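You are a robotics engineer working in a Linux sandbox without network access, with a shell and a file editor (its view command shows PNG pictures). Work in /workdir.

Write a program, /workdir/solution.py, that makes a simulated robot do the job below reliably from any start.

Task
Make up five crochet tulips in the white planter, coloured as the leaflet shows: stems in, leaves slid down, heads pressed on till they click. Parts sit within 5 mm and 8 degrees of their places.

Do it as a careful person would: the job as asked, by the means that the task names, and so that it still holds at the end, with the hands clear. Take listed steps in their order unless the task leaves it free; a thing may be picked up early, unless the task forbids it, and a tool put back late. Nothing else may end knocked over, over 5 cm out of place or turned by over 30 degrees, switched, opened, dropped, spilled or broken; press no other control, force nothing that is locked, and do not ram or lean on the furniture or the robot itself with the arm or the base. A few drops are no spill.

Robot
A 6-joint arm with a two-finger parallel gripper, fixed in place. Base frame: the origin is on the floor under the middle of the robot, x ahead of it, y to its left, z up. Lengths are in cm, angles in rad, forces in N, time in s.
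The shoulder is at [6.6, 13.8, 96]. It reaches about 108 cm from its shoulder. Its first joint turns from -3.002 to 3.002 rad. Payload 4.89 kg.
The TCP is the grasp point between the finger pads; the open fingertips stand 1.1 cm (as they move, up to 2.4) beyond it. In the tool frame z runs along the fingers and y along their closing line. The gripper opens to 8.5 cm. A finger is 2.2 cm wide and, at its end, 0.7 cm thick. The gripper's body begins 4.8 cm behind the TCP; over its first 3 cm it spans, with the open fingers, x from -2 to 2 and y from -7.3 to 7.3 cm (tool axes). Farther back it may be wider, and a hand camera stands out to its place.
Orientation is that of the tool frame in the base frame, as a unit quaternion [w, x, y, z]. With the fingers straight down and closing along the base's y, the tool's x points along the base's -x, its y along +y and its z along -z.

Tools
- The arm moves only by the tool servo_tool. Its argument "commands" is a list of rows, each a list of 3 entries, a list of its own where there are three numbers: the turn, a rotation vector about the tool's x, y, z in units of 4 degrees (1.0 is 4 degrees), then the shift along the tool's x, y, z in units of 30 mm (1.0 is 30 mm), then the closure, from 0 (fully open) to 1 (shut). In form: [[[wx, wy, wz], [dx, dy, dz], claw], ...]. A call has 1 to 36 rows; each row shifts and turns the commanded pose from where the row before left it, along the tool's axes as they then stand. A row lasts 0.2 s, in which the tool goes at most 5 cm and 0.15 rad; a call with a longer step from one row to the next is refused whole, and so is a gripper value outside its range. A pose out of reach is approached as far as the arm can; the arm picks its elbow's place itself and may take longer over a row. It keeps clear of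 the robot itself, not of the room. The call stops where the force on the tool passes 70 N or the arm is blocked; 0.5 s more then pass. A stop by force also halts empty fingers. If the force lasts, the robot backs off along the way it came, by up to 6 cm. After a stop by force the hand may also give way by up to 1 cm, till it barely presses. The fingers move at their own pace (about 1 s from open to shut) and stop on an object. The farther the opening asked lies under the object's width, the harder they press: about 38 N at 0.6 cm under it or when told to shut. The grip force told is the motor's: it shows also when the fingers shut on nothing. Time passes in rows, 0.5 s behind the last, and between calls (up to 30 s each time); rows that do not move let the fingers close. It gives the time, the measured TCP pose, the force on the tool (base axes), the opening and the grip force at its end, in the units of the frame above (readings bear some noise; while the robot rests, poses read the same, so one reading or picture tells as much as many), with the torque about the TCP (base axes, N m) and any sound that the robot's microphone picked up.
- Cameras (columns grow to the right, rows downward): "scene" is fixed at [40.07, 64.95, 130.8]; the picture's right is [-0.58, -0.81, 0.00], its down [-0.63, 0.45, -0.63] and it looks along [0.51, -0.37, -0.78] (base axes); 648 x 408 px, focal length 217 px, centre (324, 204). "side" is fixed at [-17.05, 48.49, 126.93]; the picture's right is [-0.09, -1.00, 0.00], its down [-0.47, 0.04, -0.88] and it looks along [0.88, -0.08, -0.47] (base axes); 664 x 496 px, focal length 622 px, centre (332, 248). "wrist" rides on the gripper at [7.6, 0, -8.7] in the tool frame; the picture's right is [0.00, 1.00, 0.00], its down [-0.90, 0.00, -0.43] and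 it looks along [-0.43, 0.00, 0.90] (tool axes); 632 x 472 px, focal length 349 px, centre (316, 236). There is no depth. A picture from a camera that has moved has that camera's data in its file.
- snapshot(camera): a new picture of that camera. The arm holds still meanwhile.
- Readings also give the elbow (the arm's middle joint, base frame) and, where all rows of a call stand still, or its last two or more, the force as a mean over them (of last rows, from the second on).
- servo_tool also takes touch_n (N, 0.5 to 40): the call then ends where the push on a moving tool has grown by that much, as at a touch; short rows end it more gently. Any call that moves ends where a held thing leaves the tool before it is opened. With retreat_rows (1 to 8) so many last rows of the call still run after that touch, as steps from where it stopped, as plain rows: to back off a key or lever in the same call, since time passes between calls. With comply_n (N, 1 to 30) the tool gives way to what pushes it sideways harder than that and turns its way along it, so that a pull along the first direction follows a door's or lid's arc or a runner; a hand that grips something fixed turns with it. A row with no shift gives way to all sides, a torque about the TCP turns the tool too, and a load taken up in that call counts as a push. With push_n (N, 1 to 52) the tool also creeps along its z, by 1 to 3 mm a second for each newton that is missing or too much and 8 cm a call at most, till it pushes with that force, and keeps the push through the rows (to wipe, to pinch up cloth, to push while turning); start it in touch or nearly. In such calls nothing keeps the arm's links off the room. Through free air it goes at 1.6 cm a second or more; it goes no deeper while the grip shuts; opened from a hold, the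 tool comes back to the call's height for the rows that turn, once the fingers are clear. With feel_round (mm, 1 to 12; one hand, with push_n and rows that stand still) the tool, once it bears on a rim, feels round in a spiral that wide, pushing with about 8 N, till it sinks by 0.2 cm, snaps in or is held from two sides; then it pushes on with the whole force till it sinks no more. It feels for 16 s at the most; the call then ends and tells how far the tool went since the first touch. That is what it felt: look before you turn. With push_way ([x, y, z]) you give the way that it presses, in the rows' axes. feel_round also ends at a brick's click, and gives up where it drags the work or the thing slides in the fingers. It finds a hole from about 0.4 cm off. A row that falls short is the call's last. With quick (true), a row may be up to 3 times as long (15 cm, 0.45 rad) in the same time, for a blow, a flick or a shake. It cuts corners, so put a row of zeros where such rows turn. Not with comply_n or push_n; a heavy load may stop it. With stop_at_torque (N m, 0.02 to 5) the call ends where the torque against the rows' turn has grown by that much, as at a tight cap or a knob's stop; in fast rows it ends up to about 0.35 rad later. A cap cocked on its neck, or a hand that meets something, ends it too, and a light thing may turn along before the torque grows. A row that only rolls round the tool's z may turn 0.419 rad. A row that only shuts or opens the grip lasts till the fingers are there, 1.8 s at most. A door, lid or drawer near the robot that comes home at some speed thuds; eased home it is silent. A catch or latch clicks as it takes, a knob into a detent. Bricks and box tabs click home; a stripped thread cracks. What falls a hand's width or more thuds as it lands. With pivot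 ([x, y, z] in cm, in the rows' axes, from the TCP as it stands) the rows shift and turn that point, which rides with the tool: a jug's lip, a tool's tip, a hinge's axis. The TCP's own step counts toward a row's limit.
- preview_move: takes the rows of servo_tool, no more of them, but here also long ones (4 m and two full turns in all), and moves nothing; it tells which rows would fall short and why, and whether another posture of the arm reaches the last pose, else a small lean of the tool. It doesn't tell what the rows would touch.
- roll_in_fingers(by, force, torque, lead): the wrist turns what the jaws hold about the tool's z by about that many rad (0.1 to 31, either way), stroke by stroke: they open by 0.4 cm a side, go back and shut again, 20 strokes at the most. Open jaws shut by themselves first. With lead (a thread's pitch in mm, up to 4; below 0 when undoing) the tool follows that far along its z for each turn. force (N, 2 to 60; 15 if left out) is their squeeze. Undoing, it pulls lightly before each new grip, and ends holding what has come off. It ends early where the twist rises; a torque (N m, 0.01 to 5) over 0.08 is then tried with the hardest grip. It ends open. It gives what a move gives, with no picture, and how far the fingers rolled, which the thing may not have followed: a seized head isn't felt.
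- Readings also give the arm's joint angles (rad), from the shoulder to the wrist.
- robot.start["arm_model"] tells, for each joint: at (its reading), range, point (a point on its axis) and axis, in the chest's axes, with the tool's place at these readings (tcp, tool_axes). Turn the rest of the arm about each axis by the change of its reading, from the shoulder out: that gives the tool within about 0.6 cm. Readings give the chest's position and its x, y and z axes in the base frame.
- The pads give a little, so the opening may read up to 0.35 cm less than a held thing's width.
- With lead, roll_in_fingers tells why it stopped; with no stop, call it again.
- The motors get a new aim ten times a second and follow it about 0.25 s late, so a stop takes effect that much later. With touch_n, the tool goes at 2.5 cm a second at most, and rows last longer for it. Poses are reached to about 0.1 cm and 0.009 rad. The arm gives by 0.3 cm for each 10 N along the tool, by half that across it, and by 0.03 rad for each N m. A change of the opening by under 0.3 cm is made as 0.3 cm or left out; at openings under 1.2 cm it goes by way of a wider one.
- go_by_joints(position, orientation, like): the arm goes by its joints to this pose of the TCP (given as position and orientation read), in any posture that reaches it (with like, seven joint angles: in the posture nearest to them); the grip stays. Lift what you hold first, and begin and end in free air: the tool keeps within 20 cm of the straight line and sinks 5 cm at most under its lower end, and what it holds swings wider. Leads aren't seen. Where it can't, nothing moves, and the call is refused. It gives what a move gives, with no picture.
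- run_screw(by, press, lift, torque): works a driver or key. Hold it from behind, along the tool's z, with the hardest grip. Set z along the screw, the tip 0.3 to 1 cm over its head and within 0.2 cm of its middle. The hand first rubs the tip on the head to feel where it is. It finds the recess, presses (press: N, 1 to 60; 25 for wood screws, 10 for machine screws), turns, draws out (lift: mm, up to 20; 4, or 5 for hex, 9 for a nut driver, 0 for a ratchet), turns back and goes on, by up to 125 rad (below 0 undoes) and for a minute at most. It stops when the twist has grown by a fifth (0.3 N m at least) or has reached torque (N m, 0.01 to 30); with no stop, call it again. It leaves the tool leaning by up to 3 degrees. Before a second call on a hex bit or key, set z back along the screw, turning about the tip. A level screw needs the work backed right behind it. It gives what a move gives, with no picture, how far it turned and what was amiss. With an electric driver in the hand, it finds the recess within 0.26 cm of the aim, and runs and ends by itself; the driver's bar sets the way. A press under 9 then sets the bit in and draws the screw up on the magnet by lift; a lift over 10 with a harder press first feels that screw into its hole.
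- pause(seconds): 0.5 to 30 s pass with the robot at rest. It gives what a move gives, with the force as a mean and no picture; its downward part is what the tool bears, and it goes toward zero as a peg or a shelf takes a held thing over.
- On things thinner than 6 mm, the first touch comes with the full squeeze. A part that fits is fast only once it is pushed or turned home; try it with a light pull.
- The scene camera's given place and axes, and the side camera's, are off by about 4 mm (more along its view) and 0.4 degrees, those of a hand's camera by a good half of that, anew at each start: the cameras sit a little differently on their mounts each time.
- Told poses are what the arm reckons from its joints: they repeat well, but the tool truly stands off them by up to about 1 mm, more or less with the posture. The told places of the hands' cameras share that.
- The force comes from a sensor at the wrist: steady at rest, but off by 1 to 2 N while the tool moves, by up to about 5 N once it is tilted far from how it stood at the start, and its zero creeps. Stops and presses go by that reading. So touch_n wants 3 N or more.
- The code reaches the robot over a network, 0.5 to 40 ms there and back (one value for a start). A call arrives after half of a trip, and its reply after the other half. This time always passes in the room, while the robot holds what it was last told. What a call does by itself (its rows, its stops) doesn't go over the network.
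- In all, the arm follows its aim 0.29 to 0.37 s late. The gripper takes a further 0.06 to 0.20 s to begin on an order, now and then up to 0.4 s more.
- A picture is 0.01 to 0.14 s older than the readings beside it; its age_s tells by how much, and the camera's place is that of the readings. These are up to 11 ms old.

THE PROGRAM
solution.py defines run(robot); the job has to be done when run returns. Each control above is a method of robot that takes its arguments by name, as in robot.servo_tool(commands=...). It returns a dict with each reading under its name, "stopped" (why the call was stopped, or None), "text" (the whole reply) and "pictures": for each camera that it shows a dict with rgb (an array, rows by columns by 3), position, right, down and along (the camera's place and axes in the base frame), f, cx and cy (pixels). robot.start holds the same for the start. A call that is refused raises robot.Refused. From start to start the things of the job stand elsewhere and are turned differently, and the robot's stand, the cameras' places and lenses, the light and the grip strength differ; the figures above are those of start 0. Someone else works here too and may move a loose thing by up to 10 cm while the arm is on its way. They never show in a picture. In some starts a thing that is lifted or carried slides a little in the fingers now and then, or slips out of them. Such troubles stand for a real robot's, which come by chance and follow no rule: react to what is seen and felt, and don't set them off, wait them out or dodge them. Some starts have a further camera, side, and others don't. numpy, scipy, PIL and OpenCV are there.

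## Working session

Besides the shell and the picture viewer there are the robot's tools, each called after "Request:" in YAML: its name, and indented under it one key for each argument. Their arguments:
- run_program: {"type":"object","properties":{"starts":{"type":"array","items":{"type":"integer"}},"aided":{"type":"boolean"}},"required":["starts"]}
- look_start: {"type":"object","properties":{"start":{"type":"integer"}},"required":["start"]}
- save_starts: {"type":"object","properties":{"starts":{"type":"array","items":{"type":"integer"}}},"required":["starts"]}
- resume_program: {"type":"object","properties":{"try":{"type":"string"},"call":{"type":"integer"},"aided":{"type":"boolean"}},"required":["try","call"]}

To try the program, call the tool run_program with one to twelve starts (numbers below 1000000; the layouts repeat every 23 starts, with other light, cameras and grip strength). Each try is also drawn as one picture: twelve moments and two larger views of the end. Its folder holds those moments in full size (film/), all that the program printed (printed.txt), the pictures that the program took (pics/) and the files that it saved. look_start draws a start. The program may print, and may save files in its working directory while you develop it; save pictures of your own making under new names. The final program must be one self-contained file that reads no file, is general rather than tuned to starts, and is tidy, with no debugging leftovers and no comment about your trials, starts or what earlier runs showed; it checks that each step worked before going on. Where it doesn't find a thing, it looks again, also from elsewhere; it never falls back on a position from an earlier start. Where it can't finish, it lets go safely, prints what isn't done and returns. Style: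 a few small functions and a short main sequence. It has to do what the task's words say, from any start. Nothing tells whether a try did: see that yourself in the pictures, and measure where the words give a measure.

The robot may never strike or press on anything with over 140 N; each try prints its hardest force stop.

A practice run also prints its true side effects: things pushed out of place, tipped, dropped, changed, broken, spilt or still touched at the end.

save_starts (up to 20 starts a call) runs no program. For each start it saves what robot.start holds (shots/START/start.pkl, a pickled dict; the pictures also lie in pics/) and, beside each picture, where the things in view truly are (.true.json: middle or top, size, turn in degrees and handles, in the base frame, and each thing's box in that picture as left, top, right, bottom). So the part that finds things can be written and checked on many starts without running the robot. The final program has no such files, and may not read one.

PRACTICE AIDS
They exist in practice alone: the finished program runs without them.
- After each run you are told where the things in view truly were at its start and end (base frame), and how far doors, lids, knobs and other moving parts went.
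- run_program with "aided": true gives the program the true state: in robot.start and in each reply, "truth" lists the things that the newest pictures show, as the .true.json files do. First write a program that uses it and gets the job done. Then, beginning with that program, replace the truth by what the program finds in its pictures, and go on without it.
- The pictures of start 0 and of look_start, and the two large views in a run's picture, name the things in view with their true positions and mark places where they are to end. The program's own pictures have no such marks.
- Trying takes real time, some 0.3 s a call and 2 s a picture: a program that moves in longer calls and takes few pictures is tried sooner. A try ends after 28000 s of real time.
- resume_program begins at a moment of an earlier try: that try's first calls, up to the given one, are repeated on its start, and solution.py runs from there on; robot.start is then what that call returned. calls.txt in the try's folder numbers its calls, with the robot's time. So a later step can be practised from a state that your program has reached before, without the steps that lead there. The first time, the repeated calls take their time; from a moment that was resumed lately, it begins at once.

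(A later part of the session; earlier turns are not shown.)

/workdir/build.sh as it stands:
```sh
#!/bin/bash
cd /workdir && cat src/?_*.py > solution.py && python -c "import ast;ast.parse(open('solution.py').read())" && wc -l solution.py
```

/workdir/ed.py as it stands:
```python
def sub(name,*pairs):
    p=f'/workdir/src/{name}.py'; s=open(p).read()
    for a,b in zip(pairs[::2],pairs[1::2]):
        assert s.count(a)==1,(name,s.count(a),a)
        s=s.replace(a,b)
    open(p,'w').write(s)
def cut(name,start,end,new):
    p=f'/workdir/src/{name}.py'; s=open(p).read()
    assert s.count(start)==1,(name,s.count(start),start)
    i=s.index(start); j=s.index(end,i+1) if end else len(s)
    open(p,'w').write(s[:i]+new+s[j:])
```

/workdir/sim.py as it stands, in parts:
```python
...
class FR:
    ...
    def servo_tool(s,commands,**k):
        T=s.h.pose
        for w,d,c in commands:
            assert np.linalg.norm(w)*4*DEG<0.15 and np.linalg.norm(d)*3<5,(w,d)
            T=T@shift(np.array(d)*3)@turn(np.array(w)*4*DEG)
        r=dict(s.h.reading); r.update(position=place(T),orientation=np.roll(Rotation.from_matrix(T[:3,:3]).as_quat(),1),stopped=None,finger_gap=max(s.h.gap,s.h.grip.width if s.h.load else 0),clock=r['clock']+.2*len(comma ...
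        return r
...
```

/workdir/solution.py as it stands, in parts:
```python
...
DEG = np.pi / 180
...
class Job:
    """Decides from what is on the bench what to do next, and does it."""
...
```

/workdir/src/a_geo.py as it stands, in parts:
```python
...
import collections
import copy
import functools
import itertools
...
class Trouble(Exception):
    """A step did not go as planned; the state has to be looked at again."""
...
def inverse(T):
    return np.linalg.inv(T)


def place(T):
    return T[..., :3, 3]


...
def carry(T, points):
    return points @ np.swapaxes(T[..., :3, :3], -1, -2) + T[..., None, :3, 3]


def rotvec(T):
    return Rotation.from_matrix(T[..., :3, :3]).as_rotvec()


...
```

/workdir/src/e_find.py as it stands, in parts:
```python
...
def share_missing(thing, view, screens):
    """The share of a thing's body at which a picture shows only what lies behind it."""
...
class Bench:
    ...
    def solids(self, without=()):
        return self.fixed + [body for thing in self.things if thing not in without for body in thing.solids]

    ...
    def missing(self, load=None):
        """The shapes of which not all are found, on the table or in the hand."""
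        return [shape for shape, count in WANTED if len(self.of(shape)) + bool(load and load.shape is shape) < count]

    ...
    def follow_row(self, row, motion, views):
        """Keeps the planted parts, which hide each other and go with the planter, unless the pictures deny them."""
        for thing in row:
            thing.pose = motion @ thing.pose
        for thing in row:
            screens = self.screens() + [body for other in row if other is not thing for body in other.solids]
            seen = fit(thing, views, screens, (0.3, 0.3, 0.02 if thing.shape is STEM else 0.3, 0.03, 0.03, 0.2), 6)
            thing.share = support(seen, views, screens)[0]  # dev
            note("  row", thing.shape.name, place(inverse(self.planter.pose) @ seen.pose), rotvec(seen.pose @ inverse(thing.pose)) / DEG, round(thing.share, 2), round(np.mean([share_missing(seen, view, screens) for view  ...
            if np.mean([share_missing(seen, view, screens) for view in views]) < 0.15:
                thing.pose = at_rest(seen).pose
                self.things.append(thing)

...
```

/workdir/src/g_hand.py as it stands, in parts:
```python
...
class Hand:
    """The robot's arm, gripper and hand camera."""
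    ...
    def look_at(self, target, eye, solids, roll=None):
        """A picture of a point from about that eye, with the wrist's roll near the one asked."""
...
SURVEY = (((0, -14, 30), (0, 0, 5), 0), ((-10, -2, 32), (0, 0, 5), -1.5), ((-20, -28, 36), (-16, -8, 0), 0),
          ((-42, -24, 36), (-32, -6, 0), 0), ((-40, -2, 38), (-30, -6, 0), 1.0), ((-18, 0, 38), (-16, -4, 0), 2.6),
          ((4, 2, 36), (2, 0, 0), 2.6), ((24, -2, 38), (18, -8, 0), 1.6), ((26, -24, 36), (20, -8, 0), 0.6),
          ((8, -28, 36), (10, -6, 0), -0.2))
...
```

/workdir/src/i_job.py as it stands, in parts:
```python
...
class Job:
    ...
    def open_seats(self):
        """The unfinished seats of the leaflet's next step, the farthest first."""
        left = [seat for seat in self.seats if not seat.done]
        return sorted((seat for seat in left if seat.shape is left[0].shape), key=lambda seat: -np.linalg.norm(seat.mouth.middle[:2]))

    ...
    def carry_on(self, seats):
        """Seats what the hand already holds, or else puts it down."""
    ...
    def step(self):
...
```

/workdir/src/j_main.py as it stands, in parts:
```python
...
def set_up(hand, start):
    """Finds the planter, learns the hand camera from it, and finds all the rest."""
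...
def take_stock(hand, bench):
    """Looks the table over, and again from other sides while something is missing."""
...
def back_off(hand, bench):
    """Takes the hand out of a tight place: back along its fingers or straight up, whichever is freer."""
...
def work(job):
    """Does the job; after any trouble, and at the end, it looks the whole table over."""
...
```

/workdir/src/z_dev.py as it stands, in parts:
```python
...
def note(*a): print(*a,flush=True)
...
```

```bash
cd /workdir && cat src/f_plan.py src/g_hand.py
```

```text
# ---------------------------------------------------------------- grips and ways

STANDOFF = 9.0


Grip = collections.namedtuple("Grip", "pose gap width cost settled", defaults=[None])


class Grips:
    """Ways to hold a part: the tool's pose on it, the opening to come with, the width held, a cost,
    and the tool's pose on it once the fingers have shut, if they turn it."""

    def __init__(self, rows):
        self.rows = list(rows)
        self.pose, self.gap, self.cost = (np.array([getattr(row, name) for row in self.rows]) for name in ("pose", "gap", "cost"))

    def __getitem__(self, chosen):
        return Grips(self.rows[k] for k in chosen)

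    @property
    def settled(self):
        return Grips(row if row.settled is None else row._replace(pose=row.settled) for row in self.rows)


@functools.cache
def hand_balls(gap):
    return balls_of(hand_solids(gap))


def from_above(height, lean, short):
    """A grip across a round part; the hand leans off its axis and stops short of it."""
    return shift(height * Z) @ turn((np.pi + lean * DEG) * Y) @ shift(-short * Z)


def on_blade(along, lean, side, short, bend=0):
    """A grip on the faces of a leaf's blade; bend tilts the hand out of the blade's plane."""
    way = [0, np.sin(lean * DEG), -np.cos(lean * DEG)]
    return BLADE @ shift(along * Z) @ turn(bend * DEG * Y) @ frame(np.zeros(3), way, side * X) @ shift(-short * Z)


def stem_grips():
    for sign, height in itertools.product((-1, 1), (11.3, 12.4)):
        for lean in range(15 * (sign < 0), 91, 15):
            yield Grip(from_above(height, sign * lean, 0.7), 1.8, 0.79, 0.004 * lean + 0.1 * (height - 11.3))
        for lean, short in ((72, 2.35), (80, 2.25), (90, 2.15)):
            yield Grip(from_above(height, sign * lean, short), 1.8, 0.79, 1.0)


def leaf_grips():
    for sign, side in itertools.product((-1, 1), (-1, 1)):
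        for lean, along in itertools.product((0, 20, 30, 40, 55, 70, 85)[sign < 0:], (4.5, 5.5)):
            yield Grip(on_blade(along, sign * lean, side, 0.9), 1.5, 0.15, 0.004 * lean)
        for lean, short in ((45, 2.0), (55, 1.9), (70, 1.7), (90, 1.5), (110, 1.7)):
            yield Grip(on_blade(4.3, sign * lean, side, short), 1.5, 0.15, 0.4 + 0.004 * lean)
        for lean in (0, 20, 40)[sign < 0:]:
            yield Grip(on_blade(5.3, sign * lean, side, 1.1, 18), 2.2, 0.15, 1.0, on_blade(5.3, sign * lean, side, 1.1))


def head_grips():
    for lean, short in itertools.product(range(-120, 121, 15), (1.0, 1.5)):
        yield Grip(from_above(2.55, lean, short), 4.4, 3.56, 0.004 * abs(abs(lean) - 65) + 0.2 * (lean >= 0) + 0.1 * (short - 1.0))


def rough_grips(name):
    """Grips that serve only to move a part: on a leaf's sleeve, or aslant across a head."""
    if name == "leaf":
        for lean, flip in itertools.product((85, 100, 115), (np.eye(4), HALF_TURN)):
            yield Grip(from_above(1.2, lean, 1.85) @ flip, 3.0, 1.74, 0.8)
    if name == "head":
        for slant, lean, aside in itertools.product(range(0, 360, 30), (0, -22, 22), (0, -0.6, 0.6)):
            T = shift(2.45 * Z) @ turn(slant * DEG * X) @ from_above(0, 90 + lean, 1.5) @ shift(aside * X)
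            span = carry(inverse(T), np.concatenate([cloud for _, cloud in HEADS[RED].pieces]))[:, 1]
            width = round(np.ptp(span), 1)
            yield Grip(T @ shift((span.max() + span.min()) / 2 * Y), width + 0.7, width, 0.9 + 0.5 * abs(aside))


@functools.cache
def grips_for(name, rough=False):
    """The grips with which the open hand itself keeps clear of the part."""
    shape, rows = {"stem": (STEM, stem_grips), "leaf": (LEAF, leaf_grips), "head": (HEADS[RED], head_grips)}[name]

    def clear(grip):
        centres, radii = hand_balls(grip.gap)
        points = carry(grip.pose @ shift(-np.outer(np.linspace(0, STANDOFF, 10), Z)), centres)
        return min((distance(points, body) - radii).min() for body in shape.solids) > 0.1

    return Grips(filter(clear, itertools.chain(rows(), rough_grips(name) if rough else ())))


def spins_of(shape):
    return turn(np.outer(np.arange(0, 360, 180 if shape is LEAF else 12) * DEG, Z))


class Planner:
    """Rates grips and finds ways among the things on the bench."""

    def __init__(self, arm):
        self.arm, self.level = arm, -np.inf

    def clearance(self, poses, balls, solids, enough=2.0):
        """The least distance of the arm, the hand and its load from the solids; -1 if out of reach."""
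        q = self.arm.joints(poses)
        reached, result = self.arm.slack(q) > 0, np.full(len(poses), -1.0)
        if not reached.any():
            return result
        links, thickness = self.arm.balls(q[reached])
        centres = np.concatenate([carry(poses[reached], balls[0]), links], 1)
        radii = np.tile(np.append(balls[1], thickness), len(centres))
        points = centres.reshape(-1, 3)
        least, columns = np.minimum(points[:, 2] - self.level - radii, enough), points.T.copy()
        for body in solids:
            T, half, radius = body
            span = np.abs(T[:3, :3]) @ half + radius + enough
            near = np.flatnonzero(np.abs(columns[0] - T[0, 3]) < span[0] + radii)
            for k in (1, 2):
                near = near[np.abs(columns[k, near] - T[k, 3]) < span[k] + radii[near]]
            if len(near):
                least[near] = np.minimum(least[near], distance(points[near], body) - radii[near])
        result[reached] = least.reshape(len(centres), -1).min(1)
        return result

    def rate(self, grips, thing, solids, rise):
        """For each grip on a thing, the cost of its best spin and that pose of the tool.

        The hand has to be free to come along its fingers, and to go straight up by rise.
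        """
        poses = thing.pose @ spins_of(thing.shape) @ grips.pose[:, None]
        flat, gaps = poses.reshape(-1, 4, 4), np.repeat(grips.gap, poses.shape[1])
        room, slack = np.full(len(flat), 1.2), np.full(len(flat), 0.3)
        steps = [(0, 0), (0, rise), (STANDOFF, 0), (2, 0), (4, 0), (6.5, 0)] + [(0, up) for up in np.arange(1.5, rise - 0.5, 2)]
        for back, up in steps:
            for gap in np.unique(gaps):
                alive = np.flatnonzero((room > 0.08) & (gaps == gap))
                moved = shift(up * Z) @ flat[alive] @ shift(-back * Z)
                room[alive] = np.minimum(room[alive], self.clearance(moved, hand_balls(gap), solids, 1.2))
                slack[alive] = np.minimum(slack[alive], self.arm.slack(self.arm.joints(moved)))
        with np.errstate(divide="ignore"):
            cost = 0.2 / room + 0.02 / slack + 0.3 * (1 + axis(flat)[:, 2]) + 0.3 * axis(flat, 1)[:, 2] ** 2
        cost = np.where((room > 0.08) & (slack > 0.02), cost, np.inf).reshape(poses.shape[:2])
        return cost.min(1), poses[np.arange(len(poses)), cost.argmin(1)]

    def sweep(self, A, B, fractions):
        """Poses from A to B: the grasp point goes straight while the joints turn evenly."""
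        s = np.asarray(fractions)[:, None]
        start, end = self.arm.joints(A), self.arm.joints(B)
        poses = self.arm.pose(start + s * (end - start))
        poses[:, :3, 3] = place(A) + s * (place(B) - place(A))
        return poses

    def extent(self, A, B):
        """About how far the parts of the hand move on such a sweep."""
        poses = self.sweep(A, B, np.linspace(0, 1, 7))
        return apart(A, B) + 15 * np.linalg.norm(rotvec(inverse(poses[:-1]) @ poses[1:]), axis=1).sum()

    def way(self, A, B, balls, solids, margin):
        """The corners of a clear way from A to B, or None. Near its ends it may be as tight as they are."""
        ends = np.array([A, B])
        tight = self.clearance(ends, balls, solids, margin)

        def clear(start, end):
            poses = self.sweep(start, end, np.linspace(0, 1, int(self.extent(start, end) / 1.2) + 3))[1:]
            away = np.linalg.norm(carry(poses, 10 * np.eye(3))[:, None] - carry(ends, 10 * np.eye(3)), axis=-1).max(-1)
            needed = np.minimum(margin, (tight - 0.25 + 0.08 * away).min(1))
            room = self.clearance(poses, balls, solids, margin)
            return np.all((room >= needed) & (room > -1))

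        def exits(T):
            """Ways out from T: straight ones, and one that goes on to a high pose with the fingers down."""
            home, q = unit((self.arm.shoulder - place(T)) * [1, 1, 0]), self.arm.joints(T)
            poses = [shift(up * Z + pull * home) @ T for up in (4, 8, 13, 19, 26) for pull in (0, 5, 11)]
            ways = [[T]] + [[T, pose] for pose in poses if self.arm.slack(self.arm.joints(pose)) > 0.03 and clear(T, pose)]
            hub = self.arm.pose(np.array([max(q[0], -1.55), 0.45, 1.2, 1.65, np.pi / 2, np.clip(q[5], -2.5, 2.5)]))
            return ways, next(([*way, hub] for way in ways[::-1] if clear(way[-1], hub)), None)

        if tight[1] == -1 or np.isnan(self.arm.joints(A)).any():
            return None
        if clear(A, B):
            return [B]
        (outs, far_out), (ins, far_in) = exits(A), exits(B)
        pairs = sorted(itertools.product(outs, ins), key=lambda pair: apart(A, pair[0][-1]) + apart(pair[1][-1], B))
        for out, back in pairs[1:120] + [(far_out, far_in)] * bool(far_out and far_in):
            if clear(out[-1], back[-1]):
                return out[1:] + back[::-1]
        return None


# ---------------------------------------------------------------- moving and looking

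class Hand:
    """The robot's arm, gripper and hand camera."""

    def __init__(self, robot):
        self.robot, self.reading = robot, robot.start
        self.planner, self.lens = Planner(Arm(robot.start)), Lens()
        self.gap, self.load, self.grip, self.heard = FULL_GAP, None, None, ""
        self.commanded = self.pose

    @property
    def pose(self):
        return shift(self.reading["position"]) @ turn(Rotation.from_quat(np.roll(self.reading["orientation"], -1)).as_rotvec())

    @property
    def balls(self):
        """The hand and its load as balls; a load is a Thing in the tool's frame."""
        parts = [hand_balls(round(max(self.gap, self.reading["finger_gap"]), 1))] + ([balls_of(self.load.solids)] if self.load else [])
        return [np.concatenate(column) for column in zip(*parts)]

    def servo(self, poses, **options):
        """Goes through these poses, one a row. Tells whether it got there without touching anything."""
        for k in range(0, len(poses), 36):
            batch = poses[k:k + 36]
            steps = inverse(np.concatenate([[self.commanded], batch[:-1]])) @ batch
            rows = [[(w / (4 * DEG)).tolist(), (d / 3).tolist(), float(1 - self.gap / FULL_GAP)] for w, d in zip(rotvec(steps), place(steps))]
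            self.reading = self.robot.servo_tool(commands=rows, **options)
            self.heard += str(self.reading.get("heard") or "")
            stopped, short = self.reading["stopped"], "out of reach" in self.reading["text"]
            if short or stopped and "as much as was asked" not in stopped: note("STOPPED", self.reading["text"].replace("\n", " | "))  # dev
            drift = 1 if stopped or short else 0.25 * (apart(batch[-1], self.pose) < 0.2)
            self.commanded = blend(batch[-1], self.pose, [drift])[0]
            if self.load and self.reading["finger_gap"] < 0.4 * self.grip.width:
                self.load = None
                raise Trouble("the part has slipped out of the fingers")
            if "blocked" in (stopped or "") or short and apart(batch[-1], self.pose) > 0.3:
                self.planner.arm.barred += list(np.nan_to_num(self.planner.arm.joints(batch[-1:]), nan=9))
                raise Trouble("the arm was held up")
            if stopped:
                return False
        return True

    def slide(self, T, step=1.5, **options):
        """Goes straight to a nearby pose."""
        start = self.pose
        count = int(max(apart(start, T) / step, np.linalg.norm(rotvec(inverse(start) @ T)) / 0.06)) + 1
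        return self.servo(blend(start, T, np.arange(1, count + 1) / count), **options)

    def slide_load(self, P, step=1.5, **options):
        """Takes the load straight to a nearby pose."""
        start = self.pose @ self.load.pose
        count = int(max(apart(start, P) / step, np.linalg.norm(rotvec(inverse(start) @ P)) / 0.05)) + 1
        return self.servo(blend(start, P, np.arange(1, count + 1) / count) @ inverse(self.load.pose), **options)

    def set_gap(self, gap):
        self.gap = gap
        self.servo(np.array([self.pose]))

    def travel(self, T, solids):
        """Goes to a pose by a way that keeps clear of the solids."""
        ways = (self.planner.way(self.pose, T, self.balls, solids, margin) for margin in (3.0, 1.5, 0.6))
        corners_ahead = next(filter(None, ways), None)
        if not corners_ahead:
            raise Trouble("there is no clear way")
        for corner in corners_ahead:
            start = self.pose
            count = int(max(apart(start, corner) / 2.6, (self.planner.extent(start, corner) - apart(start, corner)) / 1.2)) + 2
            eased = (1 - np.cos(np.pi * np.arange(1, count + 1) / count)) / 2
            if not self.servo(self.planner.sweep(start, corner, eased)):
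                raise Trouble("the hand met something on its way")

    def look(self):
        picture = self.robot.snapshot(camera="wrist")["pictures"]["wrist"]
        keep(picture, self)  # dev
        return View(picture, self.lens, self.reading["finger_gap"])

    def look_at(self, target, eye, solids, roll=None):
        """A picture of a point from about that eye, with the wrist's roll near the one asked."""
        arm = self.planner.arm
        now = arm.joints(self.pose)
        for pull in range(0, 33, 4):
            nearer = eye - pull * unit(eye * [1, 1, 0]) + 0.2 * pull * Z * bool(self.load)
            poses = frame(nearer, target - nearer, heading(np.arange(24) * 15 * DEG)) @ inverse(CAMERA)
            q = arm.joints(poses)
            cost = np.abs(q - now).sum(-1) if roll is None else np.abs(q[:, 5] - roll)
            cost[(arm.slack(q) < 0.08) | (self.planner.clearance(poses, self.balls, solids, 3.0) < 3.0)] = np.inf
            if np.isfinite(cost.min()):
                self.travel(poses[cost.argmin()], solids)
                return self.look()
        return None


def find_planter(hand, start):
    """The planter's pose: the fixed camera tells where the green parts are, the hand camera looks there."""
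    spots = []
    for name in ("scene", "side"):
        if name in start["pictures"]:
            view = View(start["pictures"][name], Lens())
            green = view.on_level(np.argwhere(view.labels == GREEN)[:, ::-1] * 1.0, hand.planner.arm.shoulder[2] - 17)
            green = green[np.abs(np.hypot(green[:, 0], green[:, 1]) - 75) < 40]
            spots += [green.mean(0)] if len(green) > 20 else []
    spots += [80 * heading(angle) + (hand.planner.arm.shoulder[2] - 17) * Z for angle in (0, -0.5, -1.0, 0.5, 1.0)]
    for spot in spots:
        out = unit(spot * [1, 1, 0])
        for ahead, aside in ((4, 0), (4, 11), (12, 0), (4, -11), (-6, 0)):
            target = spot + ahead * out + aside * np.cross(Z, out)
            view = hand.look_at(target, target + 38 * Z - 22 * out, [])
            pose = view and planter_from_rings(view)
            if pose is not None:
                return pose
    raise Trouble("the planter is not to be found")


SURVEY = (((0, -14, 30), (0, 0, 5), 0), ((-10, -2, 32), (0, 0, 5), -1.5), ((-20, -28, 36), (-16, -8, 0), 0),
          ((-42, -24, 36), (-32, -6, 0), 0), ((-40, -2, 38), (-30, -6, 0), 1.0), ((-18, 0, 38), (-16, -4, 0), 2.6),
          ((4, 2, 36), (2, 0, 0), 2.6), ((24, -2, 38), (18, -8, 0), 1.6), ((26, -24, 36), (20, -8, 0), 0.6),
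          ((8, -28, 36), (10, -6, 0), -0.2))


def survey(hand, bench, aside=0.0):
    """Pictures of the whole table from all round; the eyes and targets are in the planter's frame."""
    if not hand.load:
        hand.gap = FULL_GAP
    views = []
    for k, (eye, target, roll) in enumerate(SURVEY):
        target, eye = carry(bench.planter.pose, np.array([target + aside * heading(2.4 * k), eye + aside / 2 * heading(2.4 * k)]))
        views.append(hand.look_at(target, eye, bench.solids(), roll - 0.1 * aside))
    return [view for view in views if view]
```

```bash
cd /workdir && cat src/h_skills.py
```

```text
# ---------------------------------------------------------------- taking and placing

TIP_HEIGHT = STEM_LENGTH - STEM_DEPTH
FITS = {"stem": (STEM_DEPTH, 1.2, 0.12), "leaf": (TIP_HEIGHT, 2.0, 0.06), "head": (SOCKET_DEPTH, 0.5, 0.12)}
LIFT = {"stem": 3.6, "leaf": 2.5, "head": 2.5}


class Seat:
    """The place of one part in the planter, and the mouth (a hole or a stem's tip) that leads to it."""

    def __init__(self, bench, shape, hole):
        self.bench, self.shape, self.hole, self.clicked, self.mended = bench, shape, hole, False, 0
        self.depth, self.caught, self.play = FITS[shape.name]

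    @property
    def mouth(self):
        hole = self.bench.planter.pose @ shift(HOLES[self.hole])
        return Thing(RING, hole) if self.shape is STEM else Thing(TIP, hole @ shift(-STEM_DEPTH * Z))

    @property
    def goal(self):
        """The part as it is to end; leaves point across the planter."""
        pose = self.bench.planter.pose @ turn(np.pi / 2 * Z)
        pose[:3, 3] = self.mouth.middle - self.depth * Z
        return Thing(self.shape, pose)

    @property
    def part(self):
        """The part that is on this seat or on its way down to it."""
        for thing in self.bench.of(self.shape):
            off = place(thing.pose) - place(self.goal.pose)
            if np.hypot(off[0], off[1]) < 0.8 and -0.8 < off[2] < self.depth + 0.3 and axis(thing.pose)[2] > 0.8:
                return thing
        return None

    @property
    def done(self):
        part, goal, allowed = self.part, self.goal, min(0.65 + 0.15 * self.mended, 1.0)
        if not part or between(axis(part.pose), Z) > 7 * DEG:
            return False
        off = part.middle - goal.middle
        if abs(off[2]) > 0.45:
            return False
        if self.shape is LEAF:
            return abs(axis(part.pose, 0) @ axis(goal.pose, 1)) < np.sin(7 * DEG * allowed)
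        return self.shape is STEM or self.clicked and np.hypot(off[0], off[1]) < 0.5 * allowed

    def rate(self, planner, grips, solids):
        """For each grip, the cost of seating the part with it, and the tool's pose when it lets go."""
        drops = (0, 2.5, 5, 7.2) if self.shape is LEAF else (0,)
        rated = [planner.rate(grips.settled, Thing(self.shape, shift(drop * Z) @ self.goal.pose), solids, self.depth - drop + 1.5) for drop in drops]
        costs = np.array([cost + 0.22 * drop for drop, (cost, _) in zip(drops, rated)])
        return costs.min(0), np.array([poses for _, poses in rated])[costs.argmin(0), np.arange(costs.shape[1])]


def grasp(hand, bench, part, grip, T):
    """Closes the fingers on a part, after a last look at it."""
    hand.gap = grip.gap
    hand.travel(T @ shift(-STANDOFF * Z), bench.solids())
    view, screens = hand.look(), bench.screens()
    bench.glance(view)
    seen = at_rest(fit(part, [view], screens, (0.2, 0.2, 0.05, 0.02, 0.02, 0.05)))
    note(" look", part.shape.name, part.middle, seen.middle - part.middle, np.round(support(seen, [view], screens), 2))  # dev
    if support(seen, [view], screens)[0] > 0.4:
        T, part.pose = seen.pose @ inverse(part.pose) @ T, seen.pose
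    elif share_missing(part, view, screens) > 0.2:
        raise Trouble(f"the {part.shape.name} has been moved")
    hand.slide(T @ shift(-0.6 * STANDOFF * Z))
    if not hand.slide(T, 0.5, touch_n=6) and apart(hand.pose, T) > 0.4:
        raise Trouble(f"something is in the way of the {part.shape.name}")
    hand.set_gap(0.0)
    note(" grasp", hand.reading["finger_gap"], hand.reading["grasp_force"], place(inverse(T) @ hand.pose), hand.reading["wrist_force"])  # dev
    if not max(0.06, grip.width - 0.4) < hand.reading["finger_gap"] < grip.width + 0.35:
        hand.set_gap(grip.gap)
        raise Trouble(f"the fingers missed the {part.shape.name}")
    bench.things.remove(part)
    hand.load, hand.grip = Thing(part.shape, inverse(grip.pose if grip.settled is None else grip.settled)), grip


def refit_load(hand, views):
    """Finds how the part really sits in the fingers."""
    views = [view.from_tool() for view in views]
    sway = 0.03 if hand.load.shape.name == "head" else 0.08
    best = fit(hand.load, views, (), (0.25, 0.1, 0.25, 0.03, sway, 0.03))
    share = support(best, views, slack=2.5)[0]
    note(" load", best.middle - hand.load.middle, rotvec(best.pose @ inverse(hand.load.pose)) / DEG, np.round(support(best, views, slack=2.5), 2))  # dev
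    for angle in (0, 10, -10, 22, -22, 38, -38):
        if share > 0.65:
            break
        other = fit(Thing(best.shape, turn(angle * DEG * Y) @ hand.load.pose), views, (), (1, 0.15, 1, 0.05, 0.3, 0.05), 40)
        if support(other, views, slack=2.5)[0] > share + 0.1:
            best, share = other, support(other, views, slack=2.5)[0]
            note("  slid", best.middle - hand.load.middle, rotvec(best.pose @ inverse(hand.load.pose)) / DEG, round(share, 2))  # dev
    if share > 0.25:
        hand.load = best


def vantage_points(hand, bench, mouth, P):
    """Two poses of the tool, with the load near P, from which the camera sees the mouth."""
    offsets = np.array([r * heading(a) + h * Z for h in (1.5, 3, 5, 7.5) for r in (0, 2.5, 4.5) for a in np.arange(8 if r else 1) * np.pi / 4])
    poses = shift(offsets) @ P @ inverse(hand.load.pose)
    marks = mouth.middle + 0.6 * np.array([X, -X, Y, -Y, Z] + [-2 * Z, -4 * Z] * (mouth.shape is TIP))
    local = carry(inverse(poses), marks)
    bearing = carry(inverse(CAMERA), local)
    seen = np.all(np.abs(bearing[..., :2]) < bearing[..., 2:] * [0.75, 0.55], -1)
    for body in hand_solids(hand.reading["finger_gap"])[:10] + hand.load.solids:
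        seen &= ~blocks_sight(place(CAMERA), local, body)
    eyes = place(poses @ CAMERA)
    for body in (body for head in HEADS.values() for thing in bench.of(head) for body in thing.solids):
        seen &= ~np.array([blocks_sight(eye, marks, body) for eye in eyes])
    worth = seen.mean(1) - 0.04 * np.linalg.norm(offsets, axis=1)
    worth[hand.planner.clearance(poses, hand.balls, bench.solids()) < 0.6] = -np.inf
    rays = unit(mouth.middle - eyes)
    pairs = worth[:, None] + worth + 2.0 * np.minimum(between(rays[:, None], rays), 0.35)
    if not np.isfinite(pairs.max()):
        raise Trouble("there is no room over the planter")
    return sorted(poses[list(np.unravel_index(pairs.argmax(), pairs.shape))], key=lambda T: -T[2, 3])


def aim(hand, bench, seat, P):
    """Looks at the load and at the mouth together; gives the pose of the load with its foot at the mouth."""
    mouth, views = seat.mouth, []
    for T in vantage_points(hand, bench, mouth, shift(mouth.middle - place(P)) @ P):
        hand.travel(T, bench.solids())
        views.append(hand.look())
    refit_load(hand, views)
    seen = fit(mouth, views, (), (0.25, 0.25, 0.06, 0.003, 0.003, 0.003))
    note(" mouth", seen.middle - mouth.middle, np.round(support(seen, views), 2), np.sqrt(np.diag(seen.spread)[:3]))  # dev
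    if support(seen, views)[0] < 0.2 or np.linalg.norm(seen.middle - mouth.middle) > 0.7:
        raise Trouble("the planter or its stem is not where it was")
    return shift(seen.middle - place(P)) @ P


def feel_in(hand, seat, P, spacing):
    """Lowers the load gently at the points of a spiral about P until it goes into the mouth."""
    height = 1.0
    for k in range(18):
        offset = spacing * np.sqrt(k) * heading(2.4 * k)
        hand.slide_load(shift(offset + height * Z) @ P)
        hand.slide_load(shift(offset - (seat.caught + 0.25) * Z) @ P, 0.12, touch_n=3.5)
        foot = hand.pose @ hand.load.pose
        note(" peck", offset[:2], place(foot) - place(P), hand.reading["wrist_force"], hand.heard)  # dev
        height = place(foot)[2] - place(P)[2] + 0.4
        if height < 0.4 - seat.caught:
            return True
        hand.slide_load(shift(0.4 * Z) @ foot)
    hand.slide_load(shift(1.2 * Z) @ P, 0.5)
    return False


def push_home(hand, seat, P):
    """Takes a load that is in its mouth down to P; a head is pressed harder and harder till it clicks."""
    if seat.shape.name != "head":
        hand.slide_load(shift(0.6 * Z) @ P, 0.5, touch_n=7)
        hand.slide_load(shift(-0.3 * Z) @ P, 0.15, touch_n=5)
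        note(" home", place(hand.pose @ hand.load.pose) - place(P), hand.reading["wrist_force"], hand.heard)  # dev
        return
    for force in (6, 12, 20, 30, 40):
        if not seat.clicked:
            hand.slide_load(shift(-(0.3 + 0.035 * force) * Z) @ P, 0.12, touch_n=force)
            seat.clicked = "snap" in hand.heard or "click" in hand.heard
            note(" press", force, place(hand.pose @ hand.load.pose) - place(P), hand.reading["wrist_force"], hand.heard)  # dev
    hand.slide_load(shift((place(hand.pose @ hand.load.pose) - place(P)) * Z) @ P, 0.1)


def let_go(hand, bench, expected):
    """Opens, backs away, and looks whether the part has stayed as expected."""
    hand.load = None
    hand.set_gap(hand.grip.gap)
    bench.things.append(expected)
    hand.slide(hand.pose @ shift(-3 * Z), 0.6)
    hand.slide(hand.pose @ shift((3 - STANDOFF) * Z))
    view, screens = hand.look(), bench.screens()
    seen = fit(expected, [view], screens, (0.15, 0.15, 0.1, 0.02, 0.02, 0.3))
    note(" left", seen.middle - expected.middle, rotvec(seen.pose @ inverse(expected.pose)) / DEG, np.round(support(seen, [view], screens), 2))  # dev
    if support(seen, [view], screens)[0] < 0.3:
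        raise Trouble(f"the {expected.shape.name} has not stayed where it was put")
    expected.pose = at_rest(seen).pose


def insert(hand, bench, seat, T):
    """Puts the load on its seat; T is the tool's pose at the end."""
    P = T @ hand.load.pose
    above = place(P)[2] - seat.mouth.middle[2]
    for attempt in range(3):
        start = aim(hand, bench, seat, P)
        line = shift(np.outer(np.linspace(above, 0, 6), Z)) @ start @ inverse(hand.load.pose)
        if hand.planner.clearance(line, hand_balls(round(hand.reading["finger_gap"], 1)), bench.solids()).min() < -0.1:
            raise Trouble("the part has shifted in the fingers")
        hand.travel(shift(1.2 * Z) @ line[-1], bench.solids())
        hand.heard, seat.clicked = "", False
        if feel_in(hand, seat, start, seat.play * (1 + 0.4 * attempt)):
            lean = (place(start) - place(P)) * (seat.shape is not STEM)
            found = place(hand.pose @ hand.load.pose) - place(start)
            push_home(hand, seat, shift((found - lean) * [1, 1, 0] + above * Z) @ start)
            return let_go(hand, bench, seat.goal)
    raise Trouble(f"the {seat.shape.name} does not go in")


def set_down(hand, bench, T):
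    """Puts the load down on the table; T is the tool's pose at the end."""
    P = T @ hand.load.pose
    hand.travel(shift(2.0 * Z) @ T, bench.solids())
    view = hand.look()
    bench.glance(view)
    refit_load(hand, [view])
    hand.slide_load(shift(0.8 * Z) @ P)
    hand.slide_load(shift(-0.3 * Z) @ P, 0.1, touch_n=3.5)
    note(" down", place(hand.pose @ hand.load.pose) - place(P))  # dev
    let_go(hand, bench, Thing(hand.load.shape, P))
```

```bash
cd /workdir && cat src/i_job.py src/j_main.py src/z_dev.py sim.py lg.py ed.py
```

```text
# ---------------------------------------------------------------- the job

ORDER = ((STEM, range(5)), (LEAF, range(5)), (HEADS[RED], [2]), (HEADS[YELLOW], [1, 3]), (HEADS[PINK], [0, 4]))
RESTS = {"leaf": [np.eye(4), shift([-4, 0, 0.82]) @ turn(72 * DEG * Y), shift([0, 4, 0.87]) @ turn(86 * DEG * X)],
         "head": [shift([-2.4, 0, 1.8]) @ turn(np.pi / 2 * Y)], "stem": [shift([-7.1, 0, 0.4]) @ turn(np.pi / 2 * Y)]}


def room_about(thing, solids):
    centres, radii = balls_of(thing.solids)
    return min((distance(centres, body) - radii).min() for body in solids)


class Job:
    """Decides from what is on the bench what to do next, and does it."""

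    def __init__(self, hand, bench):
        self.hand, self.bench, self.planner = hand, bench, hand.planner
        self.seats = [Seat(bench, shape, hole) for shape, holes in ORDER for hole in holes]
        self.spare_moves = 6

    def open_seats(self):
        """The unfinished seats of the leaflet's next step, the farthest first."""
        left = [seat for seat in self.seats if not seat.done]
        return sorted((seat for seat in left if seat.shape is left[0].shape), key=lambda seat: -np.linalg.norm(seat.mouth.middle[:2]))

    def loose(self, *shapes):
        seated = [seat.part for seat in self.seats]
        return [thing for thing in self.bench.things if thing.shape in shapes and thing not in seated]

    def solids_later(self, part):
        """What will stand about a loose part when its turn comes."""
        gone = self.loose(STEM) + (self.loose(LEAF) if part.shape is not LEAF else [])
        row = [seat.goal for seat in self.seats if seat.shape.name != "head" or part.shape is not LEAF]
        return self.bench.solids(gone + [part]) + [body for thing in row for body in thing.solids]

    def free_spots(self, shape, solids):
        """Poses in which a part could rest on bare table, spot by spot, the roomiest first."""
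        ground = self.bench.ground
        cells = ground.cells[::3, ::3].reshape(-1, 3)
        cells = cells[(ground.inside(cells) > 3.5) & ndimage.binary_dilation(ground.bare, iterations=5)[::3, ::3].ravel()]
        room = np.min([distance(cells + height * Z, body) for body in solids for height in (1.5, 7)], 0)
        reach = np.linalg.norm(cells - self.planner.arm.shoulder, axis=1)
        worth = np.minimum(room, 8) + 0.5 * np.minimum(ground.inside(cells), 9) - 0.3 * np.maximum(reach - 85, 0)
        worth -= 0.04 * np.linalg.norm(cells - self.bench.planter.middle, axis=1)
        worth[room < 3.2] = -np.inf
        for _ in range(8):
            if np.isfinite(worth.max()):
                spot = cells[worth.argmax()]
                worth[np.linalg.norm(cells - spot, axis=1) < 5] = -np.inf
                rests = (Thing(shape, level_pose([*spot, yaw]) @ rest) for rest in RESTS[shape.name] for yaw in np.arange(10) * np.pi / 5)
                yield [rest for rest in rests if room_about(rest, solids) > 1.0]

    def stopover(self, part, grips, costs, onward, later):
        """The best way to put a part down so that it can be taken with one of the onward grips."""
        best, now = (np.inf, None, None), self.bench.solids([part])
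        usable = np.argsort(costs)[:min(np.isfinite(costs).sum(), 14)]
        for rests in self.free_spots(part.shape, now + later) if len(usable) else ():
            for rest in rests:
                down, poses = self.planner.rate(grips[usable].settled, rest, now, 2.0)
                down += costs[usable]
                if down.min() < best[0]:
                    again = (self.planner.rate(onward, rest, later, LIFT[part.shape.name])[0] + onward.cost).min() if onward else 0
                    if down.min() + again < best[0]:
                        best = (down.min() + again, usable[down.argmin()], poses[down.argmin()])
            if best[0] < costs.min() + 2.6:
                break
        return best

    def picks(self, part, grips):
        """The cost and the tool's pose for each grip on a part; a part that lies under another costs more."""
        solids, lift = self.bench.solids([part]), LIFT[part.shape.name]
        costs, poses = self.planner.rate(grips, part, solids, lift)
        under = room_about(Thing(part.shape, shift((lift + 1.5) * Z) @ part.pose), solids) < 0
        return costs + grips.cost + 3 * under, poses

    def onward_grips(self, seat):
        """The grips that suit a seat, with what they cost there."""
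        grips = grips_for(seat.shape.name)
        costs = seat.rate(self.planner, grips, self.bench.solids())[0] + grips.cost
        return Grips(row._replace(cost=cost) for row, cost in zip(grips.rows, costs) if np.isfinite(cost))

    def take(self, part, grip, T):
        """Grips a part and lifts it till it is free."""
        grasp(self.hand, self.bench, part, grip, T)
        lifts = shift(np.outer(LIFT[part.shape.name] + np.arange(0, 9, 2), Z)) @ self.hand.pose
        free = self.planner.clearance(lifts, self.hand.balls, self.bench.solids()) > 0.2
        self.hand.slide(lifts[free.argmax()], 0.8)

    def shift_part(self, part, onward, later):
        """Moves a part to where it can be gripped better. Tells whether there is such a move."""
        for rough in (False, True):
            grips = grips_for(part.shape.name, rough)
            costs, poses = self.picks(part, grips)
            cost, k, T = self.stopover(part, grips, costs, onward, later)
            if np.isfinite(cost):
                note("SHIFT", part.shape.name, part.middle, "to", place(T), round(cost, 2), k, rough)  # dev
                self.take(part, grips.rows[k], poses[k])
                set_down(self.hand, self.bench, T)
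                return True
        return False

    def make_room(self):
        """Brings forward a part that the stems would shut in. Tells whether there was one."""
        for part in self.loose(LEAF, *HEADS.values()):
            grips, later, lift = grips_for(part.shape.name), self.solids_later(part), LIFT[part.shape.name]
            if not getattr(part, "reachable", False) and self.spare_moves:
                part.reachable = True
                then = self.planner.rate(grips, part, later, lift + 4)[0].min()
                if then > 1.6 and then >= self.planner.rate(grips, part, self.bench.solids([part]), lift)[0].min() + 0.3:
                    self.spare_moves -= 1
                    if self.shift_part(part, grips, later):
                        return True
        return False

    def mend(self, seat):
        """Grips a part that is on its seat but not home, and takes it there."""
        part, grips = seat.part, Grips(row for row in grips_for(seat.shape.name).rows if row.settled is None)
        costs, poses = self.planner.rate(grips, part, self.bench.solids([part]), 0.1)
        homes = seat.goal.pose @ spins_of(seat.shape)
        home = homes[np.linalg.norm(rotvec(inverse(homes) @ part.pose), axis=1).argmin()]
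        ends = home @ inverse(part.pose) @ poses
        costs[self.planner.clearance(ends, hand_balls(grips.gap[0]), self.bench.solids([part])) < 0.05] += 10
        if not np.isfinite(costs.min()):
            raise Trouble(f"the {seat.shape.name} cannot be reached on its seat")
        k = (costs + grips.cost).argmin()
        note("MEND", seat.shape.name, seat.hole, k, costs[k])  # dev
        grasp(self.hand, self.bench, part, grips.rows[k], poses[k])
        self.hand.heard, seat.mended = "", seat.mended + 1
        push_home(self.hand, seat, home)
        let_go(self.hand, self.bench, seat.goal)

    def carry_on(self, seats):
        """Seats what the hand already holds, or else puts it down."""
        load, solids = self.hand.load, self.bench.solids()
        grip = Grips([self.hand.grip._replace(pose=inverse(load.pose), settled=None)])
        for seat in seats:
            cost, T = seat.rate(self.planner, grip, solids)
            if seat.shape is load.shape and not seat.part and np.isfinite(cost[0]):
                return insert(self.hand, self.bench, seat, T[0])
        cost, _, T = self.stopover(load, grip, np.zeros(1), None, solids)
        if not np.isfinite(cost):
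            raise Trouble("there is no place to put the part down")
        set_down(self.hand, self.bench, T)

    def step(self):
        seats = self.open_seats()
        shape, grips = seats[0].shape, grips_for(seats[0].shape.name)
        if self.hand.load:
            return self.carry_on(seats)
        for seat in seats:
            if seat.part:
                return self.mend(seat)
        if len(seats) == 5 and shape is STEM and self.make_room():
            return None
        parts = self.loose(shape)
        if not parts:
            raise Trouble(f"a {shape.name} is missing")
        picks = [self.picks(part, grips) for part in parts]
        costs = np.array([cost for cost, _ in picks])
        for seat in seats:
            seating, ends = seat.rate(self.planner, grips, self.bench.solids())
            total = costs + seating
            if np.isfinite(total.min()):
                i, k = np.unravel_index(total.argmin(), total.shape)
                note("PLACE", shape.name, seat.hole, "grip", k, np.round([costs[i, k], seating[k], grips.cost[k]], 2), "t", self.hand.reading["clock"])  # dev
                self.take(parts[i], grips.rows[k], picks[i][1][k])
                return insert(self.hand, self.bench, seat, ends[k])
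        onward = self.onward_grips(seats[0])
        for i in np.argsort(costs.min(1)):
            if onward.rows and self.shift_part(parts[i], onward, self.bench.solids([parts[i]])):
                return None
        raise Trouble(f"no grip gets a {shape.name} to its place")


# ---------------------------------------------------------------- the main sequence

def set_up(hand, start):
    """Finds the planter, learns the hand camera from it, and finds all the rest."""
    bench = Bench(Thing(PLANTER, find_planter(hand, start)))
    hand.planner.level = bench.level
    views = survey(hand, bench)
    bench.planter.pose = calibrate(views, bench.planter.pose)
    hand.planner.level = bench.level
    balance_colours(views, bench.planter.pose)
    bench.study(views)
    dump(bench, views)  # dev
    return bench


def take_stock(hand, bench):
    """Looks the table over, and again from other sides while something is missing."""
    views = []
    for aside in (0, 5, -5):
        fresh = survey(hand, bench, aside)
        views += fresh
        for chosen in (fresh, views)[:1 + bool(aside)]:
            bench.study(chosen, hand.load)
            dump(bench, chosen)  # dev
            if not bench.missing(hand.load):
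                return


def back_off(hand, bench):
    """Takes the hand out of a tight place: back along its fingers or straight up, whichever is freer."""
    start, solids = hand.pose, bench.solids()
    if hand.planner.clearance(start[None], hand.balls, solids)[0] < 1.5:
        ends = (start @ shift(-6 * Z), shift(6 * Z) @ start)
        rooms = [hand.planner.clearance(blend(start, end, np.linspace(0.2, 1, 5)), hand.balls, solids).sum() for end in ends]
        hand.slide(ends[np.argmax(rooms)], 0.8, touch_n=10)


def work(job):
    """Does the job; after any trouble, and at the end, it looks the whole table over."""
    sure = not job.bench.missing()
    for _ in range(14):
        try:
            if not sure:
                back_off(job.hand, job.bench)
                take_stock(job.hand, job.bench)
                if not job.open_seats():
                    return
            sure = False
            for _ in range(30):
                if job.open_seats():
                    job.step()
        except Trouble as trouble:
            print("Looking again:", trouble)


def run(robot):
    hand = Hand(robot)
    job = Job(hand, set_up(hand, robot.start))
    work(job)
    for seat in job.seats:
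        if not seat.done:
            print(f"Not done: the {seat.shape.name} of tulip {seat.hole + 1}.")
    note("END", hand.reading["clock"])  # dev
import pickle as _pk, time as _tm
_LOG=[]; _DUMPS=[]
np.set_printoptions(precision=2,suppress=True,linewidth=200)
def note(*a): print(*a,flush=True)
def keep(picture,hand):
    _LOG.append(({k:v for k,v in picture.items() if k!='rgb'},{k:v for k,v in hand.reading.items() if k not in('pictures','text')},hand.load and (hand.load.shape.name,hand.load.shape.colour,hand.load.pose)))
    _pk.dump(dict(log=_LOG,mount=hand.lens.mount,cast=hand.lens.cast,dumps=_DUMPS),open('log.pkl','wb'))
def dump(bench,views):
    _DUMPS.append((len(_LOG),len(views),[(t.shape.name,t.shape.colour,t.pose.copy()) for t in bench.things]))
    note("STUDY pic",len(_LOG),len(bench.things),"things; weakest",np.sort([t.share for t in bench.things if t.shape not in STANDING])[:3])
from dev import *
import dev
SH={'block':BLOCK,'rack':RACK,'planter':PLANTER,'stem':STEM,'leaf':LEAF}
def getbench(s):
    T,fixed,g=pickle.load(open(f'v/bench{s}.pkl','rb'))
    th=[Thing(SH.get(n) or HEADS[c],P) for n,c,P in T]; b=Bench(th[0]); b.things=th; b.fixed=fixed; b.ground=Ground.__new__(Ground); b.ground.__dict__=g
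    return b
class FR:
    def __init__(s,st): s.start=st
    def servo_tool(s,commands,**k):
        T=s.h.pose
        for w,d,c in commands:
            assert np.linalg.norm(w)*4*DEG<0.15 and np.linalg.norm(d)*3<5,(w,d)
            T=T@shift(np.array(d)*3)@turn(np.array(w)*4*DEG)
        r=dict(s.h.reading); r.update(position=place(T),orientation=np.roll(Rotation.from_matrix(T[:3,:3]).as_quat(),1),stopped=None,finger_gap=max(s.h.gap,s.h.grip.width if s.h.load else 0),clock=r['clock']+.2*len(commands)+.5)
        return r
def fgrasp(hand,bench,part,grip,T):
    hand.gap=grip.gap; hand.travel(T@shift(-STANDOFF*Z),bench.solids()); hand.slide(T); hand.gap=0
    bench.things.remove(part); hand.load=Thing(part.shape,inverse(grip.pose if grip.settled is None else grip.settled)); hand.grip=grip
def frelease(hand,bench,T,th):
    hand.slide(T); hand.load=None; hand.gap=hand.grip.gap; hand.slide(T@shift(-STANDOFF*Z)); bench.things.append(th)
def finsert(hand,bench,seat,T):
    P=T@hand.load.pose; S=shift(seat.mouth.middle-place(P))@P
    for V in vantage_points(hand,bench,seat.mouth,S): hand.travel(V,bench.solids())
    hand.travel(shift(1.2*Z)@S@inverse(hand.load.pose),bench.solids()); OUT[-1]+=f"^{place(P)[2]-place(seat.goal.pose)[2]:.0f}"*bool(place(P)[2]-place(seat.goal.pose)[2]>1)
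    frelease(hand,bench,T,seat.goal); seat.clicked=True
def fdown(hand,bench,T):
    hand.travel(shift(2*Z)@T,bench.solids()); frelease(hand,bench,T,Thing(hand.load.shape,T@hand.load.pose))
def fnote(*a):
    if a[0]=='PLACE':
        G=grips_for(a[1]).pose[a[4]]; B=inverse(BLADE)@G
        ang=np.degrees(np.arctan2(B[1,2],-B[2,2])) if a[1]=='leaf' else np.degrees(np.arctan2(G[2,0],-G[2,2]))
        OUT.append(f"{a[1][0]}{a[2]}"+(f"({ang:.0f}|{a[5][0]:.1f},{a[5][1]:.1f})" if a[5][0]+a[5][1]>1.5 else ""))
    elif a[0]=='SHIFT': OUT.append(f"SHIFT-{a[1]}({a[5]}{'R'*a[7]})")
dev.grasp,dev.insert,dev.set_down,dev.note=fgrasp,finsert,fdown,fnote
_tr=Hand.travel
def tr(self,T,solids): self.goal=T; _tr(self,T,solids)
Hand.travel=tr
if __name__=='__main__':
  for s in map(int,sys.argv[1:]):
    OUT=[]; t=time.time(); st=pickle.load(open(f'shots/{s}/start.pkl','rb')); r=FR(st); h=r.h=Hand(r); b=getbench(s); h.planner.level=b.level; j=Job(h,b)
    try:
        for n in range(40):
            if all(x.done for x in j.seats): break
            j.step()
    except Trouble as e:
        OUT.append('!!! '+str(e)); import traceback; OUT.append(str([f.name for f in traceback.extract_tb(e.__traceback__)][1:]))
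        pickle.dump(([(t.shape.name,t.shape.colour,t.pose) for t in b.things],h.pose,h.gap,h.load and h.load.pose,getattr(h,'goal',None)),open(f'v/fail{s}.pkl','wb'))
        for p in j.loose(j.open_seats()[0].shape) if 'no grip' in str(e) else ():
            G=grips_for(p.shape.name); L=inverse(b.planter.pose)@p.pose
            OUT.append(f"\n    at {place(L)} up {axis(L)} x {axis(L,0)} reach {np.linalg.norm((p.middle-h.planner.arm.shoulder)[:2]):.0f} free {np.isfinite(h.planner.rate(G,p,[],2.5)[0]).sum()} fixed {np.isfinite(h.planner.rate(G,p,b.fixed,2.5)[0]).sum()} all {np.isfinite(h.planner.rate(G,p,b.solids([p]),2.5)[0]).sum()} of {len(G.rows)}")
        if 'way' in str(e): OUT.append(f"\n    from {place(inverse(b.planter.pose)@h.pose)} {h.planner.arm.joints(h.pose)} to {place(inverse(b.planter.pose)@h.goal)} {h.planner.arm.joints(h.goal)} tight {h.planner.clearance(np.array([h.pose,h.goal]),h.balls,b.solids())}")
    print(s,f'[{time.time()-t:.0f}s]',' '.join(OUT),flush=True)
from dev import *
from PIL import Image
SH={'block':BLOCK,'rack':RACK,'planter':PLANTER,'stem':STEM,'leaf':LEAF}
class Run:
    def __init__(s,name):
        s.dir=sorted(glob.glob(f'/workdir/runs/*{name}'))[-1]; s.d=pickle.load(open(s.dir+'/log.pkl','rb')); s.lens=Lens(); s.lens.mount=s.d['mount']; s.lens.cast=s.d['cast']
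        s.files=sorted(glob.glob(s.dir+'/pics/*wrist.png'),key=lambda f:int(f.split('/')[-1].split('_')[0])); s.files=s.files[len(s.files)-len(s.d['log']):]
    def view(s,k):
        p,r,l=s.d['log'][k]; return View(dict(p,rgb=np.array(Image.open(s.files[k]).convert('RGB'))),s.lens,r['finger_gap'])
    def load(s,k):
        l=s.d['log'][k][2]; return l and Thing(SH.get(l[0]) or HEADS[l[1]],l[2])
    def things(s,j): return [Thing(SH.get(n) or HEADS[c],P) for n,c,P in s.d['dumps'][j][2]]
    def views(s,j):
        n,c,_=s.d['dumps'][j]; return [s.view(k) for k in range(n-c,n)]
    def at(s,t): return int(np.argmin([abs(r['clock']-t) for _,r,_ in s.d['log']]))
def sub(name,*pairs):
    p=f'/workdir/src/{name}.py'; s=open(p).read()
    for a,b in zip(pairs[::2],pairs[1::2]):
        assert s.count(a)==1,(name,s.count(a),a)
        s=s.replace(a,b)
    open(p,'w').write(s)
def cut(name,start,end,new):
    p=f'/workdir/src/{name}.py'; s=open(p).read()
    assert s.count(start)==1,(name,s.count(start),start)
    i=s.index(start); j=s.index(end,i+1) if end else len(s)
    open(p,'w').write(s[:i]+new+s[j:])
```

```bash
cd /workdir && python - <<'E'
from ed import *
cut('j_main','def work(job):',None,'''def work(job):
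    """Does the job. After any trouble, and at the end, it looks the whole table over."""
    sure, most, patience = not job.bench.missing(), 0, PATIENCE
    while patience:
        try:
            if not sure:
                back_off(job.hand, job.bench)
                take_stock(job.hand, job.bench)
                if not job.open_seats():
                    return
            for _ in range(30):
                if job.open_seats():
                    job.step()
        except Trouble as trouble:
            print("Looking again:", trouble)
        done = sum(seat.done for seat in job.seats)
        sure, most, patience = False, max(most, done), PATIENCE if done > most else patience - 1


def give_up(job):
    """Puts down what the hand still holds, and takes the hand up and away."""
    hand, bench = job.hand, job.bench
    with contextlib.suppress(Trouble):
        back_off(hand, bench)
        if hand.load:
            job.carry_on([])
    with contextlib.suppress(Trouble):
        hand.look_at(bench.planter.middle, carry(bench.planter.pose, np.array([SURVEY[0][0]]))[0], bench.solids())


def run(robot):
    hand = Hand(robot)
    try:
        job = Job(hand, set_up(hand, robot.start))
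    except Trouble as trouble:
        print("Nothing is done:", trouble)
        return
    work(job)
    undone = [seat for seat in job.seats if not seat.done]
    if undone:
        give_up(job)
    for seat in undone:
        print(f"Not done: the {seat.shape.name} of tulip {seat.hole + 1}.")
    note("END", hand.reading["clock"])  # dev
''')
sub('j_main','''# ---------------------------------------------------------------- the main sequence
''','''# ---------------------------------------------------------------- the main sequence

PATIENCE = 6

''')
sub('a_geo','import copy\n','import contextlib\nimport copy\n')
sub('g_hand','''            self.reading = self.robot.servo_tool(commands=rows, **options)
''','''            try:
                self.reading = self.robot.servo_tool(commands=rows, **options)
            except self.robot.Refused as refusal:
                raise Trouble(f"a move was refused ({refusal})") from refusal
''')
sub('e_find','''            note("  row", thing.shape.name, place(inverse(self.planter.pose) @ seen.pose), rotvec(seen.pose @ inverse(thing.pose)) / DEG, round(thing.share, 2), round(np.mean([share_missing(seen, view, screens) for view in views]), 2))  # dev
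''','''            note("  row", thing.shape.name, place(inverse(self.planter.pose) @ seen.pose), rotvec(seen.pose @ inverse(thing.pose)) / DEG, round(thing.share, 2), round(np.mean([share_missing(seen, view, screens) for view in views]), 2))  # dev
''')
E
sed -i 's/^class FR:/class FR:\n    Refused=KeyError/' sim.py
./build.sh
```

```text
1625 solution.py
```

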